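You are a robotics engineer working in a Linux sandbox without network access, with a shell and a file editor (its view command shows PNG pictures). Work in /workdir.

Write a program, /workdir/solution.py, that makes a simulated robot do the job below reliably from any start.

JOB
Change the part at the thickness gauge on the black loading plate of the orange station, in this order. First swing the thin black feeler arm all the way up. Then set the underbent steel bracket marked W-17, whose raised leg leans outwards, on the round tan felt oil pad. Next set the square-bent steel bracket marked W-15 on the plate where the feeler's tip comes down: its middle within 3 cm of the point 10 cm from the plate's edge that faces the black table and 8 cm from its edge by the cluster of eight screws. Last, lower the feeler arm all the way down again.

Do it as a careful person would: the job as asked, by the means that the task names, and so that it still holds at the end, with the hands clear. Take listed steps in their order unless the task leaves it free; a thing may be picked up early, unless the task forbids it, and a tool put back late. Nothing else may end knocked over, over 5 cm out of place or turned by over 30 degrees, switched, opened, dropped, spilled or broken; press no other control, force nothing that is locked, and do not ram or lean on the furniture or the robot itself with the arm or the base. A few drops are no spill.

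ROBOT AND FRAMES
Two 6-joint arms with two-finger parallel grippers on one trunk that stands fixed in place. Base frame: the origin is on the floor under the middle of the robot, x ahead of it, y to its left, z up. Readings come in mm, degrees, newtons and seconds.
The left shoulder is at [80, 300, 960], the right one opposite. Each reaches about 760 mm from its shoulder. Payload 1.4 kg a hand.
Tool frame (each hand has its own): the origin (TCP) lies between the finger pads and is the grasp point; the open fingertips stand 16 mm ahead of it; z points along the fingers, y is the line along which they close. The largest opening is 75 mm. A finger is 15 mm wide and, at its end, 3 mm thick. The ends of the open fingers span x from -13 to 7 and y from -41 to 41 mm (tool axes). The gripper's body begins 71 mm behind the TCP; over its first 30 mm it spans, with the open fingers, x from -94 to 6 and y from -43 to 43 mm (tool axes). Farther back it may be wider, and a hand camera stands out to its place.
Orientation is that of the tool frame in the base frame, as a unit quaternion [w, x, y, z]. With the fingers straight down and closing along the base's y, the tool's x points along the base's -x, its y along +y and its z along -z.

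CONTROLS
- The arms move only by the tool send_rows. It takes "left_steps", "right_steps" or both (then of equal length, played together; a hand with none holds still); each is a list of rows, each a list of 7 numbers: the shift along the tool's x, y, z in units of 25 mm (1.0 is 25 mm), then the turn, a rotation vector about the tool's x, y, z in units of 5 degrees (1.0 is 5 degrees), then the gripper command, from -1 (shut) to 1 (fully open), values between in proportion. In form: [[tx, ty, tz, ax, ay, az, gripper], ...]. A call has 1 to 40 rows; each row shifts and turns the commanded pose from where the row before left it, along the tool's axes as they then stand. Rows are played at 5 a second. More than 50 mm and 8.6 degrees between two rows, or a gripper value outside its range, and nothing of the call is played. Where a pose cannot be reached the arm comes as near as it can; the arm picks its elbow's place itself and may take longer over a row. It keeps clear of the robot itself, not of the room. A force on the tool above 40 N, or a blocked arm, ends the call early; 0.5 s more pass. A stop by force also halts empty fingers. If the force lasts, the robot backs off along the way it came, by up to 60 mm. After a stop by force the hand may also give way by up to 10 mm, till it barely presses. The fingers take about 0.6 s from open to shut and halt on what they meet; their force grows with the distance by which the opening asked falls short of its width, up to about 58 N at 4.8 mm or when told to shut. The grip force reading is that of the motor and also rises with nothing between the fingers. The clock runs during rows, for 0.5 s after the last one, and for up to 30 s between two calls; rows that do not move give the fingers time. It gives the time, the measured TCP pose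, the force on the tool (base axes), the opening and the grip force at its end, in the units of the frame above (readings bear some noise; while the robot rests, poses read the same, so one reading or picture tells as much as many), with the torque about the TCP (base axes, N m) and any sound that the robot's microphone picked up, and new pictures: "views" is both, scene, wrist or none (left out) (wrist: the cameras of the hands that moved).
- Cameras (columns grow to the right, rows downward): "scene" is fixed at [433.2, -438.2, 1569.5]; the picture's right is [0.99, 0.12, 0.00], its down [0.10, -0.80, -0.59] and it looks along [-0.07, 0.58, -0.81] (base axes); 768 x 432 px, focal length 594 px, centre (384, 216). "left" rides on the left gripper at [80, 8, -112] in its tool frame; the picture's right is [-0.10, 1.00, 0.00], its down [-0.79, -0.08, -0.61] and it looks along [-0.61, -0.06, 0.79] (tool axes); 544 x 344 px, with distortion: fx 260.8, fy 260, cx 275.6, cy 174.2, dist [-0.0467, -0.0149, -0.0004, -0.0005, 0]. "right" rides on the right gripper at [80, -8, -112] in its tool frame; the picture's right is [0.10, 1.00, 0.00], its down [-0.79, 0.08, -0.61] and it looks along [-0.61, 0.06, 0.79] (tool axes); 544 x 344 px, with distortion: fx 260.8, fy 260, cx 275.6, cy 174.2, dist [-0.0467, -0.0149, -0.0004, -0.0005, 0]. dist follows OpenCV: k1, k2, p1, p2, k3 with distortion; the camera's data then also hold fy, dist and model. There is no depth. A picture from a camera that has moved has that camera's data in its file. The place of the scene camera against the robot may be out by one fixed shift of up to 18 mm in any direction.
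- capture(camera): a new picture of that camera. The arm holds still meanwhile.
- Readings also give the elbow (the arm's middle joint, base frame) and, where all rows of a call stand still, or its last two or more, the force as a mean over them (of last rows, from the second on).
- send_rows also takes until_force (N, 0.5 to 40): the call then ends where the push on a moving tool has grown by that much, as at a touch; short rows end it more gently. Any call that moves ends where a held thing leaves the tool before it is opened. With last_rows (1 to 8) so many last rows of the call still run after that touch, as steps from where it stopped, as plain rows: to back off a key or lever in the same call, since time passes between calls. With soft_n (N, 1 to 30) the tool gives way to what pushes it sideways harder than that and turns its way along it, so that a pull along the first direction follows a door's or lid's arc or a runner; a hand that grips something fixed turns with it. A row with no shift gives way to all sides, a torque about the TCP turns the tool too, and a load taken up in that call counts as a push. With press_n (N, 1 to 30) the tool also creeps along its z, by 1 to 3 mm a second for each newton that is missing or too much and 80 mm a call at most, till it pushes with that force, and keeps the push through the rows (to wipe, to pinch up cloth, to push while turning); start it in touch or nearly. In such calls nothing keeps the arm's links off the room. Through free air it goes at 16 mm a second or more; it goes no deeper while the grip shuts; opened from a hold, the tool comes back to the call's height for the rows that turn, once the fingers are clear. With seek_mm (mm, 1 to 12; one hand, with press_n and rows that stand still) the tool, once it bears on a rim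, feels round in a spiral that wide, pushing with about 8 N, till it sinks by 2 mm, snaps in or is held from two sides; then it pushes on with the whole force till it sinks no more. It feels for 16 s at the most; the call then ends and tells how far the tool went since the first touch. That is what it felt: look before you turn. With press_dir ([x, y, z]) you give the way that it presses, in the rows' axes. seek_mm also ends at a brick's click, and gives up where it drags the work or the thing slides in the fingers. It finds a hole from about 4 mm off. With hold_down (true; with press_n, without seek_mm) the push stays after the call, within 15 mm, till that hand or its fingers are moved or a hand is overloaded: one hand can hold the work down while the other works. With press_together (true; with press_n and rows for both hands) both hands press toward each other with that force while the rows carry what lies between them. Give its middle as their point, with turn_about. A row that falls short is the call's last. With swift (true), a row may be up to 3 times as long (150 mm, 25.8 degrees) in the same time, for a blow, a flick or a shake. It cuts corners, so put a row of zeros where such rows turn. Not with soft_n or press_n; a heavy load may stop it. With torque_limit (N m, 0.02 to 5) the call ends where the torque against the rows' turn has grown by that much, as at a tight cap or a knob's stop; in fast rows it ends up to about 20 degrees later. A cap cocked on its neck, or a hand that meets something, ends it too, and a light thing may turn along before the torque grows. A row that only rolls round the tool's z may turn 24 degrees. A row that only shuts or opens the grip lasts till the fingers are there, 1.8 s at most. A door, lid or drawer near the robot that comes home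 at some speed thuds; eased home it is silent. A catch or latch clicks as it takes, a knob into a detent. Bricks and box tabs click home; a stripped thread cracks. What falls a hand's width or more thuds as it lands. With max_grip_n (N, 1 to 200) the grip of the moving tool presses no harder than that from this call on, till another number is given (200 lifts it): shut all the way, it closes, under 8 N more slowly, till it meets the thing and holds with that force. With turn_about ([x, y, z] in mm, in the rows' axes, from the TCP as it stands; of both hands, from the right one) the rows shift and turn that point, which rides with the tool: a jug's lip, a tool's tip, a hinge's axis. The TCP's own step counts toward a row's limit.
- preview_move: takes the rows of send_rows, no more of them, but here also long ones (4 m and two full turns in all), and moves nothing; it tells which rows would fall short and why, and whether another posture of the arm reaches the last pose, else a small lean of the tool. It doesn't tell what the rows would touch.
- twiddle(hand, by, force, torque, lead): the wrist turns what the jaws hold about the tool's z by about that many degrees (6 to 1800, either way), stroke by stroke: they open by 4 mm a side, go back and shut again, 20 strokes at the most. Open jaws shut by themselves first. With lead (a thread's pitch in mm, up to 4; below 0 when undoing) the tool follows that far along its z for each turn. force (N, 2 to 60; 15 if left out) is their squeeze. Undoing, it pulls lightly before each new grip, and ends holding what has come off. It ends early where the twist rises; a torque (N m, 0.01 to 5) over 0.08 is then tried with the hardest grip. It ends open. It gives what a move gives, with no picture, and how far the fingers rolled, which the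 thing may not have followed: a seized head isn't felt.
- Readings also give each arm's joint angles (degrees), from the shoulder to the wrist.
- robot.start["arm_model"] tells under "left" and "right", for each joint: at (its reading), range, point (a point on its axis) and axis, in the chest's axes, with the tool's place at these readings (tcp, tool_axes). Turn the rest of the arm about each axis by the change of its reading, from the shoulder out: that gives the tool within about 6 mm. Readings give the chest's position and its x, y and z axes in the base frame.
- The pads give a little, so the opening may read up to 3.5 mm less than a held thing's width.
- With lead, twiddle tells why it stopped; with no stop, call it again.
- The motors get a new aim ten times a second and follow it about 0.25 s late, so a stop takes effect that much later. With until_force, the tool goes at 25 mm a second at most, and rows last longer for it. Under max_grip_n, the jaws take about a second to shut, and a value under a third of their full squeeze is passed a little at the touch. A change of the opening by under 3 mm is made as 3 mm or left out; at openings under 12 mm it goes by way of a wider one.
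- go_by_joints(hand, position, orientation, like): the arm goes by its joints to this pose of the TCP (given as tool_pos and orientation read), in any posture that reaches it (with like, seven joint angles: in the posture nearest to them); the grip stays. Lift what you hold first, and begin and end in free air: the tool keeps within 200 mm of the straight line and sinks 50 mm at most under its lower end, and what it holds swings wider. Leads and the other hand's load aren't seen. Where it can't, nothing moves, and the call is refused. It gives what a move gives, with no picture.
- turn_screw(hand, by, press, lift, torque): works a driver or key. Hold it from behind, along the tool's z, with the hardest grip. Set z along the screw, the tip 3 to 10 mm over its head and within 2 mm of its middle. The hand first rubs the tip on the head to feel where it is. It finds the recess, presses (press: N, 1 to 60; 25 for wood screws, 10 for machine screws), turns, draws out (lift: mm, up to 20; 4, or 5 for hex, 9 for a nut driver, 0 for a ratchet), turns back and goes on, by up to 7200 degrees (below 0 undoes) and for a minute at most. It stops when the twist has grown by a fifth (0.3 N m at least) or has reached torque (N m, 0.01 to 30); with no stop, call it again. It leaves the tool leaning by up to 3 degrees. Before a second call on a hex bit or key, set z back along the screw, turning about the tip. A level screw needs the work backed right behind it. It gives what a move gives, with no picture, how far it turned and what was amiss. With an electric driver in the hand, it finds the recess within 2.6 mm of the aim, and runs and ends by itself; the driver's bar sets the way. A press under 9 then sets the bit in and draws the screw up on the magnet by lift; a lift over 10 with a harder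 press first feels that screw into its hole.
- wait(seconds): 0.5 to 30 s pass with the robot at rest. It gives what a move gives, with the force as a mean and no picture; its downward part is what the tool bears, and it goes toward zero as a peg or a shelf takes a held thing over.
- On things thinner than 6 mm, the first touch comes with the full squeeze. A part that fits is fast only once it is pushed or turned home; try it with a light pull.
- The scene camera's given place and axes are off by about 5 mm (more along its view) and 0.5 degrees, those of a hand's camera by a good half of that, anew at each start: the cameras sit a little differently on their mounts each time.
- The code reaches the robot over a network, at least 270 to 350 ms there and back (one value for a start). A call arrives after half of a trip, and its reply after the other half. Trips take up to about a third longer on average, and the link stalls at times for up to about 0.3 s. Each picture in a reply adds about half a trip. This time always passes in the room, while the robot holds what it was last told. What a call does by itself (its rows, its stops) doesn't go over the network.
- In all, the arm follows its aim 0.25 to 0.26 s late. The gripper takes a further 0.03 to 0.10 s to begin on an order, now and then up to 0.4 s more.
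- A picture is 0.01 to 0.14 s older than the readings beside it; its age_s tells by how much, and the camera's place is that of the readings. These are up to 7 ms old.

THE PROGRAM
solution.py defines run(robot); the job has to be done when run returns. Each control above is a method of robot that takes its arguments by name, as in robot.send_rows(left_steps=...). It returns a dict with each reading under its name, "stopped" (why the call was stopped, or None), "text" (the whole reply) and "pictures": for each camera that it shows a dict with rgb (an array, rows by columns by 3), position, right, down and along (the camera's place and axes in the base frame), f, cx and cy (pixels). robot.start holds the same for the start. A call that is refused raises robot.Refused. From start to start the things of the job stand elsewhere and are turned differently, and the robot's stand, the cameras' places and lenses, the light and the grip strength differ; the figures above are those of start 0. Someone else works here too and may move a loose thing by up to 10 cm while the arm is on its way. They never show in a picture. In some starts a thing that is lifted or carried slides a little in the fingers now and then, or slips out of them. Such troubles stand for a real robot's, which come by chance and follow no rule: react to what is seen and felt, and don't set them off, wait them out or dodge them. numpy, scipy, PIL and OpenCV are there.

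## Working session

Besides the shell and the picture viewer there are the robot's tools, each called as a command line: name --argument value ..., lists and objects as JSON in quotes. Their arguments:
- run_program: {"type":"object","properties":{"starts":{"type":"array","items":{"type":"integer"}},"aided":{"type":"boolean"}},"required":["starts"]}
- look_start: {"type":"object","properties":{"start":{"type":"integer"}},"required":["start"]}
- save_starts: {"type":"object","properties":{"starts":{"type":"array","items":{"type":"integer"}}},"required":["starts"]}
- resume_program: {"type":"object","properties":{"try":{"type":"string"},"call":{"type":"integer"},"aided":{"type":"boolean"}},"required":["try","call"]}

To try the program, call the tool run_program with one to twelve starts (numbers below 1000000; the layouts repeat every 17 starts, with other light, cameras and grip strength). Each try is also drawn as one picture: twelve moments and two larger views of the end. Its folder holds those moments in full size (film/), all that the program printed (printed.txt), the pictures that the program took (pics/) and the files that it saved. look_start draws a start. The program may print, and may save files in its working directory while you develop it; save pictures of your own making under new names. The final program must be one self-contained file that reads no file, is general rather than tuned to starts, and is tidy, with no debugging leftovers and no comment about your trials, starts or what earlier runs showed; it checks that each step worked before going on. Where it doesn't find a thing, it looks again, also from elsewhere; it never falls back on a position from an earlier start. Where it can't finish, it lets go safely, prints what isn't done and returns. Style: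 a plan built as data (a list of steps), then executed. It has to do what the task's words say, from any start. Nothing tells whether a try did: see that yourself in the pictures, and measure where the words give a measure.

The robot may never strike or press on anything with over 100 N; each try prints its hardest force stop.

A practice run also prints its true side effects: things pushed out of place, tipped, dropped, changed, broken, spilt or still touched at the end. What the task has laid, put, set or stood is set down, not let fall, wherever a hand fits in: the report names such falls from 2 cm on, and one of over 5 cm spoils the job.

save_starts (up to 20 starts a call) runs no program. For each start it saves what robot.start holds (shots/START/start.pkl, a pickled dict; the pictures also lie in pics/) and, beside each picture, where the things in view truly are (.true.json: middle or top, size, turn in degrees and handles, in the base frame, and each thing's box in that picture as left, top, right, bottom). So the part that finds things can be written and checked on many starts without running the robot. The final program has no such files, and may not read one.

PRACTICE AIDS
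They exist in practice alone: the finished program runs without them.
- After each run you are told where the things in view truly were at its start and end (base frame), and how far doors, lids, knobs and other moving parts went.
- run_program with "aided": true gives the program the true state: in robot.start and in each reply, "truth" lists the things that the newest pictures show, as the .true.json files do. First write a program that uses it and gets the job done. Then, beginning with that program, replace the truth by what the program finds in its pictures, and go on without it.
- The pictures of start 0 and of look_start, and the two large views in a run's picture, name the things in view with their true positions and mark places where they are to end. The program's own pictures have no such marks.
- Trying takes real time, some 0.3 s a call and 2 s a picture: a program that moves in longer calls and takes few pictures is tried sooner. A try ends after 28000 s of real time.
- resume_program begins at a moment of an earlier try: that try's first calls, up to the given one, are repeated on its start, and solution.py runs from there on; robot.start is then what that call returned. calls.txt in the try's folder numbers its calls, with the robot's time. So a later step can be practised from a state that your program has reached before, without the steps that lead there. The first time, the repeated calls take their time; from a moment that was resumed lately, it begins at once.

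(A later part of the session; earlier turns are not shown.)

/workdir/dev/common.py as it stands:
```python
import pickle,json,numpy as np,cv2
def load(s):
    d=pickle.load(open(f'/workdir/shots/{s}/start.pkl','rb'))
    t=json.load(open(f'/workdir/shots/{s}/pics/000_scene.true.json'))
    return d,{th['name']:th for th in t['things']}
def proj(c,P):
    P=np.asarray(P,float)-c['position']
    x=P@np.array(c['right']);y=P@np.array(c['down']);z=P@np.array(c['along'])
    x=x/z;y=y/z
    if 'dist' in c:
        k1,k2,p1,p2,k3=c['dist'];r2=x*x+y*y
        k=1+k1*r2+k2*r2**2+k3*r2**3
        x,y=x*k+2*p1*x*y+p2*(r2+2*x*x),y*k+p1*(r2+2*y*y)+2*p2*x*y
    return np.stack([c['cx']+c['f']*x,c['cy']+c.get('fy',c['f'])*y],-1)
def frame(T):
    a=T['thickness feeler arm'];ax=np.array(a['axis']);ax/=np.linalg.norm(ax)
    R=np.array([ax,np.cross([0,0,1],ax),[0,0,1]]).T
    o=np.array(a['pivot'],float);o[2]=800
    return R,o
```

View /tmp/o.png

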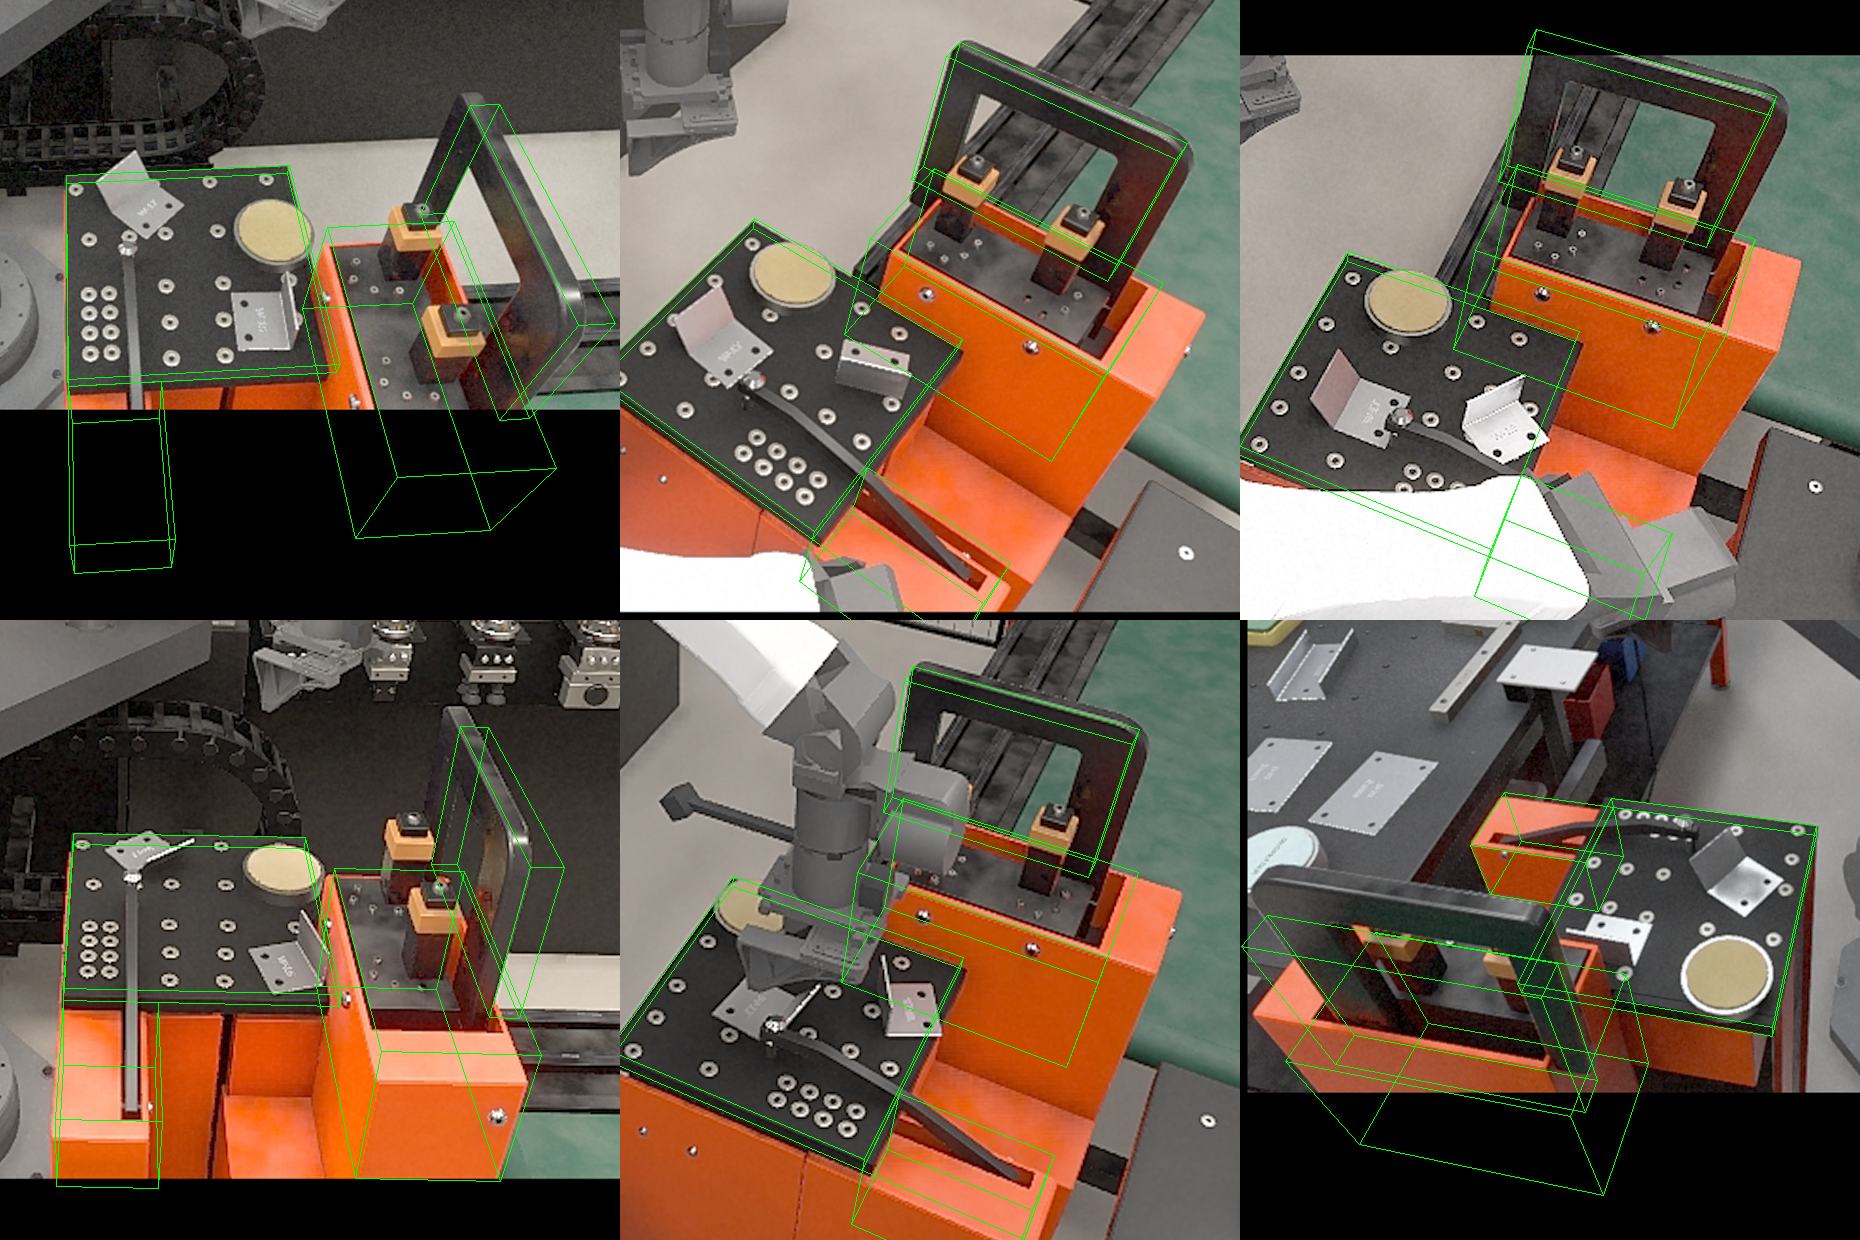

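```bash
cd /workdir/dev; cat > tri.py <<'E'
from common import *
from scipy.optimize import least_squares
C=pickle.load(open('scenecams.pkl','rb'))
order=[3,4,9,14,16,1]
def tri(pts):
    obs=[]
    for x,y in pts:
        s=order[int(x//620)+3*int(y//620)];c=C[s]
        m=proj(c,[160,130,50]);dist=(np.array([160,130,50])-c['position'])@c['along'];k=620/(560*c['f']/dist)
        obs.append((c,(np.array([x%620,y%620])-310)/k+m))
    r=least_squares(lambda P:np.concatenate([proj(c,P)-p for c,p in obs]),[100,100,0.])
    return r.x.round(1),np.abs(r.fun).max().round(1)
print('tower',tri([(322,247),(884,260),(1493,268),(327,876)]),tri([(1155,401),(1780,350),(375,1080),(1152,974)]),tri([(1206,310),(1802,259),(526,1081),(1182,892)]))
print('clamps',tri([(423,207),(980,160),(1577,150),(414,816)]),tri([(463,314),(1084,210),(1689,186),(439,883)]))
print('frame',tri([(468,93),(966,42),(456,708),(921,662)]),tri([(570,297),(1185,135),(518,832),(1140,727),(1778,97)]))
print('knob',tri([(127,248),(754,381),(1402,418),(132,877),(773,1023)]))
print('bend',tri([(830,428),(1480,458),(845,1052)]))
E
python3 tri.py
```

```text
tower (array([182.4, 192.5,  56.8]), np.float64(2.8)) (array([180.3, -61.2,  69.7]), np.float64(1.9)) (array([293.4, -60.5,  72.3]), np.float64(1.6))
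clamps (array([240.9, 155.3, 162.3]), np.float64(1.2)) (array([240.1,  58.8, 162.4]), np.float64(1.4))
frame (array([273.5, 207.7, 242.1]), np.float64(1.9)) (array([272.8,  22. , 242.5]), np.float64(2.9))
knob (array([ -0.8, 209.7,  44. ]), np.float64(1.2))
bend (array([ -4. , 137.3,  45.1]), np.float64(4.5))
```

```bash
cd /workdir; cat > solution.py <<'E'
import numpy as np, pickle
from scipy.spatial.transform import Rotation as Ro
def qR(q): return Ro.from_quat([q[1],q[2],q[3],q[0]]).as_matrix()
def rot(ax,deg): return Ro.from_rotvec(np.array(ax,float)*np.radians(deg)).as_matrix()
DOWN=np.diag([-1.,1,-1])
def run(robot):
    log=[]
    st=robot.start
    T={t['name']:t for t in (st['truth']['things'] if isinstance(st['truth'],dict) else st['truth'])}
    cmd={h:(np.array(st[h+'_tool_pos']),qR(st[h+'_orientation'])) for h in('left','right')}
    def move(h,p,R,g=1.,views='wrist',still=2):
        p0,R0=cmd[h];p=np.array(p,float)
        rv=Ro.from_matrix(R0.T@R).as_rotvec()
        n=int(max(np.linalg.norm(p-p0)/20,np.degrees(np.linalg.norm(rv))/6))+1
        rows=[];Rc=R0
        for i in range(n):
            rows.append([*(Rc.T@(p-p0)/n/25),*(np.degrees(rv)/n/5),g]);Rc=Rc@Ro.from_rotvec(rv/n).as_matrix()
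        rows+=[[0]*6+[g]]*still
        kw={h+'_steps':[[float(x) for x in r] for r in rows]}
        if views: kw['views']=views
        r=robot.send_rows(**kw);cmd[h]=(p,R)
        print(h,r['t'],r['stopped'],'dp',np.round(r[h+'_tool_pos']-p,1),'dR',np.round(np.degrees(Ro.from_matrix(qR(r[h+'_orientation'])@R.T).as_rotvec()),1),'F',r[h+'_contact_force'],r[h+'_joint angles'],r[h+'_width'],r[h+'_finger_force'])
        log.append(dict(r,hand=h,cmd=(p,R)))
        return r
    for h,sg in(('right',-1),('left',1)):
        p0,R0=cmd[h]
        r=move(h,p0+[0,0,70],R0);print(r['text'])
        move(h,p0+[0,0,70],R0,views=None)
        def O(yaw,tilt,roll=0): return rot([0,0,1],yaw)@rot([0,1,0],-tilt)@DOWN@rot([0,0,1],roll)
        y=-sg*35
        move(h,[420,sg*40,950],O(y,10))
        move(h,[420,sg*40,950],O(y,10),g=-1,still=5)
        move(h,[420,sg*40,950],O(y,10),g=-0.2,still=5,views='both')
        move(h,[420,sg*40,945],O(y,10),g=-0.2,views=None)
        move(h,[420,sg*40,940],O(y,10),g=-0.2,views=None)
        move(h,[420,sg*40,945],O(y,10),g=-0.2,views=None)
        move(h,[420,sg*40,950],O(y,10),g=-0.2,views=None)
        move(h,[420,sg*40+3,950],O(y,10),g=-0.2,views=None)
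        move(h,[420,sg*40+6,950],O(y,10),g=-0.2,views=None)
        move(h,[420,sg*40+3,950],O(y,10),g=-0.2,views=None)
        move(h,[420,sg*40,950],O(y,10),g=-0.2,views=None)
        move(h,[420,sg*40-3,950],O(y,10),g=-0.2)
        move(h,[480,0,930],O(y,25))
        move(h,[480,0,930],O(y,25,70))
        move(h,[480,0,930],O(y,25,-70))
        move(h,[470,sg*30,890],O(y,20),views='both')
        move(h,[540,0,920],O(y,35))
        move(h,[560,0,930],O(y,45,90),views='both')
        move(h,[560,0,940],O(y,40,0),views=None)
        move(h,[560,0,930],O(y,45,-90),views='both')
        move(h,[420,sg*40,950],O(y,10))
        move(h,p0+[0,0,70],R0,views=None)
    print(robot.preview_move(right_steps=[[-10,0,0,0,0,0,1]]))
    r=robot.capture(camera='scene');print(r.keys(),r['text'])
    pickle.dump(log,open('log.pkl','wb'))
E
```

```text
(no output)
```

run_program --starts '[3]' --aided true

```text
start 3: the program ran to its end; ended at 135 s after 50 calls; force stops 0; side effects: none; picture: runs/002_start3/film.png
truly, at the start (base frame, mm): thickness feeler arm middle [547.0, -112.0, 808.0], turned to -0.0 degrees (shut 0.0, open 40.0); underbent steel bracket middle [430.0, 31.0, 817.0], turned 88.0 degrees; felt oil pad middle [564.0, 87.0, 809.0], turned -144.0 degrees; steel angle bracket middle [609.0, 2.0, 820.0], turned -47.0 degrees; thickness feeler spot top [470.0, -11.0, 800.0], turned 45.0 degrees; thin steel cover plate middle [732.0, -378.0, 761.0], turned 41.0 degrees; third sensor pin middle [508.0, -652.0, 767.0], slid to -0.0 (shut 0.0, open 0.0); wide jaw gripper middle [158.0, 627.0, 735.0], turned 45.0 degrees
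truly, at the end (base frame, mm): thickness feeler arm middle [547.0, -112.0, 808.0], turned to -0.0 degrees (shut 0.0, open 40.0); underbent steel bracket middle [430.0, 31.0, 817.0], turned 88.0 degrees; felt oil pad middle [564.0, 87.0, 809.0], turned -144.0 degrees; steel angle bracket middle [609.0, 2.0, 820.0], turned -47.0 degrees; thickness feeler spot top [470.0, -11.0, 800.0], turned 45.0 degrees; thin steel cover plate middle [732.0, -378.0, 761.0], turned 41.0 degrees
truly, parts that move: thickness feeler arm turns from 0 (shut) to 40 (open) degrees: -0 at the start, -0 to -0 on the way, -0 at the end; third sensor pin slides from 0 (shut) to 0 (open) mm: -0 at the start, -0 to -0 on the way, -0 at the end
5 None dp [ 0.3  1.5 -7.1] dR [0.5 1.  0.6] F [5.6, -3.4, 1.2] [40.5, 38.1, 0.0, 70.0, 48.1, 92.3, -64.3] 74.9 0.0
left 104.7 None dp [-0.5 -0.6 -5.9] dR [ 0.7  0.4 -0.2] F [5.2, -3.5, 0.4] [30.7, 37.7, 0.0, 70.4, 47.7, 88.4, 65.7] 74.9 0.1
left 108.5 None dp [2.  0.2 4.8] dR [-0.9 -0.2  0.5] F [0.9, 0.2, 1.2] [33.0, 42.2, 0.0, 66.3, 50.8, 89.0, -1.3] 74.9 0.1
left 111.0 None dp [-1.7  1.3  3.4] dR [ 0.2 -0.1  0.3] F [-3.9, 2.6, -1.6] [31.7, 46.1, 0.0, 57.2, 41.8, 88.4, -2.6] 74.9 0.2
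left 115.7 None dp [-0.2  0.8 -7.8] dR [0.7 0.7 0.5] F [4.1, -4.3, 0.1] [35.5, 35.9, 0.0, 86.3, 13.8, 90.8, -89.4] 74.9 0.0
left 120.4 None dp [-0.4 -0.5  4.8] dR [-0.  -0.6 -0.2] F [-5.6, 3.0, -1.3] [30.5, 45.6, 0.0, 55.6, 38.4, 87.3, -3.8] 74.9 0.0
left 124.8 None dp [-1.1 -1.3 -7.9] dR [ 0.7  0.7 -0.7] F [6.1, -2.9, -0.1] [24.8, 37.7, 0.0, 83.1, 15.6, 82.6, 82.1] 74.9 0.1
left 129.6 None dp [0.9 1.4 0.4] dR [-0.5 -0.1  0.3] F [-3.6, 3.8, -2.0] [35.5, 41.4, 0.0, 54.1, 74.2, 89.8, 0.9] 74.9 0.2
left 133.8 None dp [ 1.1 -2.3 -2.9] dR [ 0.  -0.   0.1] F [4.2, -0.9, 0.8] [0.6, 24.7, 0.0, 80.7, 74.7, 90.2, 0.1] 74.9 0.0
{'stopped': None, 'text': 'right hand would fall short: row 1 (row 1: joint 4 at its end (1 is at the shoulder); short by 171.0 mm and 0.0 degrees; no clear posture reaches the last pose from here)', 'right hand would fall short': 'row 1 (row 1: joint 4 at its end (1 is at the shoulder); short by 171.0 mm and 0.0 degrees; no clear posture reaches the last pose from here)', 'truth': [{'name': 'thickness feeler arm', 'centre': [547.0, -112.0, 808.0], 'handles': [[486.0, -51.0, 832.0]], 'moves': 'turns', 'axis': [0.71, 0.71, 0.0], 'pivot': [628.0, -192.0, 765.0], 'now': -0.0, 'shut_open': [0.0, 40.0]}, {'name': 'underbent steel bracket', 'centre': [430.0, 31.0, 817.0], 'size': [60.0, 73.0, 34.0], 'yaw': 88.0, 'tilt': 0, 'foot_top_z': [800.0, 834.0]}, {'name': 'felt oil pad', 'centre': [564.0, 87.0, 809.0], 'size': [82.0, 82.0, 19.0], 'yaw': -144.0, 'tilt': 0, 'foot_top_z': [800.0, 819.0]}, {'name': 'steel angle bracket', 'centre': [609.0, 2.0, 820.0], 'size': [60.0, 50.0, 40.0], 'yaw': -47.0, 'tilt': 0, 'foot_top_z': [800.0, 840.0]}, {'name': 'thickness feeler spot', 'top': [470.0, -11.0, 800.0], 'size': [120.0, 120.0], 'yaw': 45.0}, {'name': 'thin steel cover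 plate', 'centre': [732.0, -378.0, 761.0], 'size': [130.0, 90.0, 2.0], 'yaw': 41.0, 'tilt': 0, 'foot_top_z': [760.0, 762.0]}], 'pictures': {}}
dict_keys(['stopped', 'text', 'taken', 'truth', 'pictures']) taken
```

```bash
cd /workdir; ls runs/002_start3 runs/002_start3/pics | head -100; cut -c1-220 runs/002_start3/printed.txt; head -5 runs/002_start3/calls.txt | cut -c1-300
```

```text
runs/002_start3:
calls.txt
film
film.png
log.pkl
pics
printed.txt
solution.py

runs/002_start3/pics:
000_left.json
000_left.png
000_right.json
000_right.png
000_scene.json
000_scene.png
001_right.json
001_right.png
003_right.json
003_right.png
005_right.json
005_right.png
006_right.json
006_right.png
006_scene.json
006_scene.png
017_right.json
017_right.png
018_right.json
018_right.png
019_right.json
019_right.png
021_right.json
021_right.png
023_right.json
023_right.png
023_scene.json
023_scene.png
024_right.json
024_right.png
025_right.json
025_right.png
025_scene.json
025_scene.png
027_right.json
027_right.png
027_scene.json
027_scene.png
028_right.json
028_right.png
031_left.json
031_left.png
033_left.json
033_left.png
035_left.json
035_left.png
036_left.json
036_left.png
036_scene.json
036_scene.png
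047_left.json
047_left.png
048_left.json
048_left.png
049_left.json
049_left.png
051_left.json
051_left.png
053_left.json
053_left.png
053_scene.json
053_scene.png
054_left.json
054_left.png
055_left.json
055_left.png
055_scene.json
055_scene.png
057_left.json
057_left.png
057_scene.json
057_scene.png
058_left.json
058_left.png
062_scene.json
062_scene.png
right 1.9 None dp [-1.1  0.2 -6.9] dR [-0.   0.9 -0. ] F [-0.5, -0.4, -1.7] [0.2, 25.1, 0.0, 81.3, 74.2, 90.3, -0.2] 74.9 0.1
t: 1.9
left_tool_pos: [396.9, 299.2, 885.2]
left_orientation: [-0.001, 0.005, 1.0, 0.002]
left_contact_force: [-0.7, -1.0, 0.4]
left_mean force: [0.07, 0.03, 0.1]
left_ft_torque: [-0.03, -0.01, 0.03]
left_width: 74.9
left_finger_force: 0.1
left_joint angles: [0.3, 26.8, 0.0, 93.1, 60.1, 90.3, -0.3]
left_elbow: [199.0, 299.0, 1196.2]
right_tool_pos: [397.3, -300.0, 947.5]
right_orientation: [-0.005, -0.003, 1.0, -0.003]
right_contact_force: [-0.5, -0.4, -1.7]
right_mean force: [-0.24, -0.01, -1.86]
right_ft_torque: [0.0, -0.04, -0.02]
right_width: 74.9
right_finger_force: 0.1
right_joint angles: [0.2, 25.1, 0.0, 81.3, 74.2, 90.3, -0.2]
right_elbow: [191.8, -300.3, 1199.1]
right joints allow a turn about the tool's z of: [120.0, -120.0]
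chest position: [0.1, 0.2, 960.0]
chest axes: [[1.0, 0.0, 0.0], [0.0, 1.0, 0.0], [0.0, 0.0, 1.0]]
right 3.5 None dp [-1.   0.2 -6.8] dR [-0.   0.9 -0. ] F [1.1, -0.9, -1.9] [0.2, 25.1, 0.0, 81.3, 74.2, 90.3, -0.2] 74.9 0.2
right 7.5 None dp [-0.9 -0.1  3.5] dR [ 0.4 -0.2 -0.4] F [-5.1, -4.1, -2.8] [35.8, 41.2, 0.0, 53.6, 74.8, 89.9, 1.1] 74.9 0.1
right 10.1 None dp [-0.8 -0.1  3.6] dR [ 0.5 -0.2 -0.1] F [-3.3, -2.0, -2.1] [35.8, 41.2, 0.0, 53.5, 74.8, 89.9, 1.0] 0.0 35.8
right 12.5 None dp [-0.7 -0.2  3.5] dR [ 0.5 -0.2 -0. ] F [-3.3, -2.2, -1.5] [35.7, 41.3, 0.0, 53.5, 74.8, 89.9, 0.8] 30.0 0.0
right 14.2 None dp [-0.1  0.3  4.1] dR [ 0.5 -0.2 -0. ] F [0.7, 0.6, 1.4] [35.8, 41.3, 0.0, 54.5, 73.8, 89.9, 0.8] 30.0 0.1
right 15.7 None dp [-1.  -0.1  1.1] dR [ 0.1  0.3 -0. ] F [2.6, 1.6, 1.1] [35.8, 41.3, 0.0, 56.3, 72.5, 89.9, 0.8] 30.0 0.1
right 17.1 None dp [-1.  -0.1 -0.2] dR [ 0.3  0.2 -0. ] F [-4.0, -3.0, -1.2] [35.8, 41.3, 0.0, 55.5, 73.2, 89.9, 0.8] 30.0 0.0
right 18.5 None dp [-0.4  0.4  1.7] dR [ 0.5 -0.2 -0. ] F [-4.7, -4.0, -1.6] [35.8, 41.3, 0.0, 53.9, 74.3, 89.9, 0.8] 30.0 0.0
right 19.9 None dp [ 1.  -1.   2.7] dR [ 0.5 -0.3  0.1] F [-5.4, -4.1, -1.8] [35.9, 41.8, 0.0, 52.8, 74.8, 89.9, 0.9] 30.0 0.0
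right 21.4 None dp [ 0.3 -1.8  2.8] dR [ 0.5 -0.3  0.1] F [-5.4, -4.0, -2.1] [36.1, 42.1, 0.0, 52.3, 75.0, 89.9, 1.1] 30.0 0.0
right 22.8 None dp [0.2 0.1 1.8] dR [ 0.5 -0.2 -0. ] F [1.5, 1.0, 0.1] [36.0, 42.1, 0.0, 52.5, 75.0, 89.9, 1.0] 30.0 0.1
right 24.2 None dp [-1.   0.9 -0.9] dR [ 0.1  0.3 -0. ] F [3.1, 2.8, 1.1] [35.9, 42.1, 0.0, 53.1, 75.0, 89.9, 1.0] 30.0 0.0
right 25.6 None dp [-1.7  1.6 -4.9] dR [-0.3  0.8  0. ] F [4.6, 3.7, 0.9] [35.7, 42.1, 0.0, 54.1, 74.7, 89.9, 0.7] 30.0 0.1
right 27.8 None dp [-1.9 -0.4  5.9] dR [ 0.3 -0.2  0.2] F [-3.9, -0.4, 0.1] [35.6, 43.0, 0.0, 56.6, 55.1, 90.1, 0.4] 74.9 0.1
right 31.6 None dp [-2.   1.1 -6.1] dR [-0.6  0.5  0.4] F [2.7, 2.8, 0.1] [30.8, 37.3, 0.0, 71.1, 47.3, 88.3, 65.6] 74.9 0.0
right 37.8 None dp [ 0.5 -0.8 -6.9] dR [-0.4  0.9 -0.2] F [3.8, 2.3, 0.1] [40.5, 38.1, 0.0, 70.0, 48.0, 92.2, -64.6] 74.9 0.1
right 41.6 None dp [1.7 2.1 7.1] dR [ 0.2 -1.1  0.5] F [1.5, 0.2, 2.1] [33.5, 42.1, 0.0, 65.9, 51.1, 89.7, -2.0] 74.9 0.1
right 44.1 None dp [-3.5 -0.1  3.8] dR [-0.2 -0.2 -0.3] F [-5.9, -2.8, -1.2] [32.0, 45.6, 0.0, 57.9, 41.4, 88.6, -2.4] 74.9 0.1
right 48.7 None dp [-2.8  1.7 -7.6] dR [-0.4  0.7  0.6] F [1.9, 1.4, -1.1] [24.8, 37.3, 0.0, 83.7, 15.3, 82.5, 82.3] 74.9 0.1
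right 53.5 None dp [-0.4 -1.5  4.5] dR [ 0.5 -0.  -0. ] F [-11.4, -7.7, -3.3] [30.1, 45.6, 0.0, 55.6, 38.6, 86.6, -3.4] 74.9 0.1
right 57.9 None dp [-0.3 -2.1 -6.6] dR [-0.5  0.8 -0.4] F [4.8, 3.2, 0.7] [35.3, 35.7, 0.0, 86.2, 14.1, 90.5, -89.5] 74.9 0.1
right 62.6 None dp [0.8 1.6 0.8] dR [ 0.2 -0.5  0.5] F [0.4, 0.4, -0.2] [36.0, 41.6, 0.0, 53.6, 74.2, 90.2, 0.4] 74.9 0.1
right 66.8 None dp [-0.1  0.9 -3.3] dR [ 0.1  0.2 -0.2] F [1.1, -0.5, 0.0] [0.2, 24.6, 0.0, 81.1, 74.2, 90.2, 0.1] 74.9 0.1
left 68.8 None dp [-1.6  0.1 -6.7] dR [0.1 0.9 0. ] F [-0.5, -0.3, -2.2] [0.3, 25.0, 0.0, 81.4, 74.6, 90.3, -0.3] 74.9 0.0
t: 68.8
left_tool_pos: [395.3, 299.4, 948.5]
left_orientation: [-0.009, 0.005, 1.0, 0.003]
left_contact_force: [-0.5, -0.3, -2.2]
left_mean force: [-1.06, 0.0, -2.55]
left_ft_torque: [0.0, -0.08, -0.01]
left_width: 74.9
left_finger_force: 0.0
left_joint angles: [0.3, 25.0, 0.0, 81.4, 74.6, 90.3, -0.3]
left_elbow: [191.0, 299.0, 1199.1]
right_tool_pos: [398.3, -299.3, 951.2]
right_orientation: [0.001, -0.001, 1.0, -0.002]
right_contact_force: [1.6, 1.1, 0.8]
right_mean force: [0.91, 0.29, -0.24]
right_ft_torque: [-0.02, -0.02, -0.06]
right_width: 74.9
right_finger_force: 0.0
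right_joint angles: [0.2, 24.6, 0.0, 81.1, 74.2, 90.2, 0.1]
right_elbow: [190.1, -298.9, 1200.0]
left joints allow a turn about the tool's z of: [120.0, -120.0]
chest position: [0.1, 0.2, 960.0]
chest axes: [[1.0, 0.0, 0.0], [0.0, 1.0, 0.0], [0.0, 0.0, 1.0]]
left 70.4 None dp [-1.5  0.1 -6.6] dR [0.1 0.8 0. ] F [-0.1, 0.5, -2.1] [0.3, 25.0, 0.0, 81.4, 74.6, 90.3, -0.3] 74.9 0.1
left 74.4 None dp [-0.5  2.5  2.3] dR [-0.5 -0.4  0.4] F [-4.5, 4.9, -2.3] [35.5, 40.5, 0.0, 55.2, 73.6, 89.9, 0.9] 74.9 0.1
left 77.0 None dp [0.  2.1 2.5] dR [-0.5 -0.5  0.3] F [-3.7, 3.3, -1.7] [35.5, 40.7, 0.0, 54.8, 73.8, 89.9, 0.8] 0.0 34.5
left 79.4 None dp [0.  2.  2.5] dR [-0.5 -0.5  0.3] F [-2.6, 2.7, -0.7] [35.5, 40.7, 0.0, 54.8, 73.8, 89.9, 0.8] 30.0 0.1
left 81.2 None dp [1.1 1.1 6.5] dR [-0.7 -0.6  0.3] F [0.2, 0.8, 1.4] [35.5, 40.7, 0.0, 54.9, 73.4, 89.9, 0.8] 30.0 0.0
left 82.6 None dp [0.4 1.6 4.4] dR [-0.5 -0.4  0.3] F [0.1, -1.5, 1.7] [35.5, 40.7, 0.0, 56.6, 72.2, 89.9, 0.8] 30.0 0.1
left 84.0 None dp [0.3 1.5 2.7] dR [-0.5 -0.3  0.3] F [-4.7, 3.4, -2.2] [35.5, 40.8, 0.0, 55.6, 73.1, 89.9, 0.8] 30.0 0.0
left 85.4 None dp [1.1 1.  3. ] dR [-0.5 -0.4  0.3] F [-2.8, 2.8, -1.0] [35.6, 41.0, 0.0, 54.0, 74.2, 89.9, 0.8] 30.0 0.2
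left 86.9 None dp [ 0.5 -0.2  1. ] dR [-0.4 -0.2  0.4] F [1.0, -2.1, 2.2] [35.4, 41.0, 0.0, 54.6, 74.1, 89.9, 0.8] 30.0 0.0
left 88.3 None dp [-1.2 -0.5 -2.7] dR [0.  0.5 0.3] F [4.1, -3.5, 1.4] [35.3, 40.9, 0.0, 55.6, 73.9, 89.9, 0.7] 30.0 0.1
left 89.7 None dp [-1.9  1.7 -2.8] dR [0.  0.5 0.3] F [-0.5, 0.6, -1.1] [35.4, 40.9, 0.0, 55.5, 73.9, 89.9, 0.7] 30.0 0.0
left 91.1 None dp [0.6 1.3 2.2] dR [-0.5 -0.4  0.2] F [-5.5, 3.7, -1.1] [35.6, 41.1, 0.0, 54.2, 74.1, 89.9, 0.7] 30.0 0.0
left 92.5 None dp [1.  1.6 2.6] dR [-0.6 -0.4  0.1] F [-4.8, 3.9, -2.0] [35.8, 41.6, 0.0, 53.1, 74.6, 89.9, 1.0] 30.0 0.0
left 94.7 None dp [-1.2  0.3  5.2] dR [-0.5 -0.4  0.1] F [-0.3, -0.6, 2.4] [35.6, 42.8, 0.0, 57.0, 54.6, 90.2, 0.7] 74.9 0.0
left 98.5 None dp [ 0.3  1.5 -7.1] dR [0.5 1.  0.6] F [5.6, -3.4, 1.2] [40.5, 38.1, 0.0, 70.0, 48.1, 92.3, -64.3] 74.9 0.0
left 104.7 None dp [-0.5 -0.6 -5.9] dR [ 0.7  0.4 -0.2] F [5.2, -3.5, 0.4] [30.7, 37.7, 0.0, 70.4, 47.7, 88.4, 65.7] 74.9 0.1
left 108.5 None dp [2.  0.2 4.8] dR [-0.9 -0.2  0.5] F [0.9, 0.2, 1.2] [33.0, 42.2, 0.0, 66.3, 50.8, 89.0, -1.3] 74.9 0.1
left 111.0 None dp [-1.7  1.3  3.4] dR [ 0.2 -0.1  0.3] F [-3.9, 2.6, -1.6] [31.7, 46.1, 0.0, 57.2, 41.8, 88.4, -2.6] 74.9 0.2
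left 115.7 None dp [-0.2  0.8 -7.8] dR [0.7 0.7 0.5] F [4.1, -4.3, 0.1] [35.5, 35.9, 0.0, 86.3, 13.8, 90.8, -89.4] 74.9 0.0
left 120.4 None dp [-0.4 -0.5  4.8] dR [-0.  -0.6 -0.2] F [-5.6, 3.0, -1.3] [30.5, 45.6, 0.0, 55.6, 38.4, 87.3, -3.8] 74.9 0.0
left 124.8 None dp [-1.1 -1.3 -7.9] dR [ 0.7  0.7 -0.7] F [6.1, -2.9, -0.1] [24.8, 37.7, 0.0, 83.1, 15.6, 82.6, 82.1] 74.9 0.1
left 129.6 None dp [0.9 1.4 0.4] dR [-0.5 -0.1  0.3] F [-3.6, 3.8, -2.0] [35.5, 41.4, 0.0, 54.1, 74.2, 89.8, 0.9] 74.9 0.2
left 133.8 None dp [ 1.1 -2.3 -2.9] dR [ 0.  -0.   0.1] F [4.2, -0.9, 0.8] [0.6, 24.7, 0.0, 80.7, 74.7, 90.2, 0.1] 74.9 0.0
{'stopped': None, 'text': 'right hand would fall short: row 1 (row 1: joint 4 at its end (1 is at the shoulder); short by 171.0 mm and 0.0 degrees; no clear posture reaches the last pose from here)', 'right hand would fa
dict_keys(['stopped', 'text', 'taken', 'truth', 'pictures']) taken
1 1.9 s send_rows
2 3.5 s send_rows
3 7.5 s send_rows
4 10.1 s send_rows
5 12.5 s send_rows
```

View /workdir/runs/002_start3/film.png

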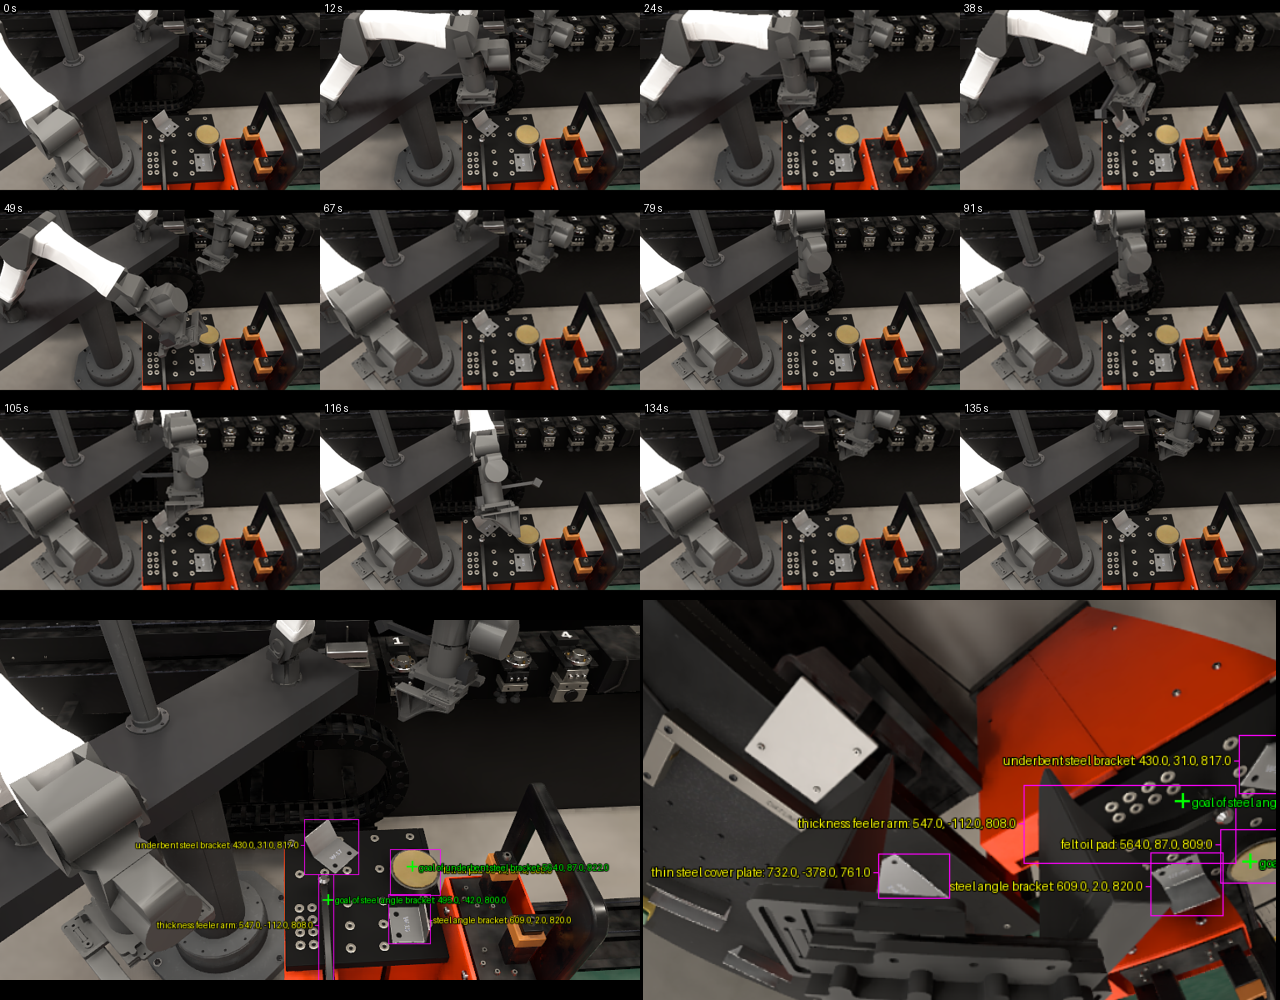

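```bash
cd /workdir/dev; cat > mont.py <<'E'
import sys,cv2,numpy as np
def mont(ims,cols,out='/tmp/o.png',gamma=0.65):
    h=max(i.shape[0] for i in ims);w=max(i.shape[1] for i in ims)
    W=np.zeros((h*((len(ims)+cols-1)//cols),w*cols,3),np.uint8)
    for k,i in enumerate(ims): W[k//cols*h:k//cols*h+i.shape[0],k%cols*w:k%cols*w+i.shape[1]]=i
    cv2.imwrite(out,(255*(W/255.)**gamma).astype(np.uint8)[...,::-1])
if __name__=='__main__':
    ims=[]
    for f in sys.argv[2:]:
        i=cv2.imread(f)[...,::-1].copy();cv2.putText(i,f.split('/')[-1],(3,12),0,0.45,(0,255,0));ims.append(i)
    mont(ims,int(sys.argv[1]))
E
P=../runs/002_start3/pics; python3 mont.py 3 $P/00{3,5,6}_right.png $P/0{19,21,23,24,25,27}_right.png $P/0{33,53,57}_left.png
```

```text
(no output)
```

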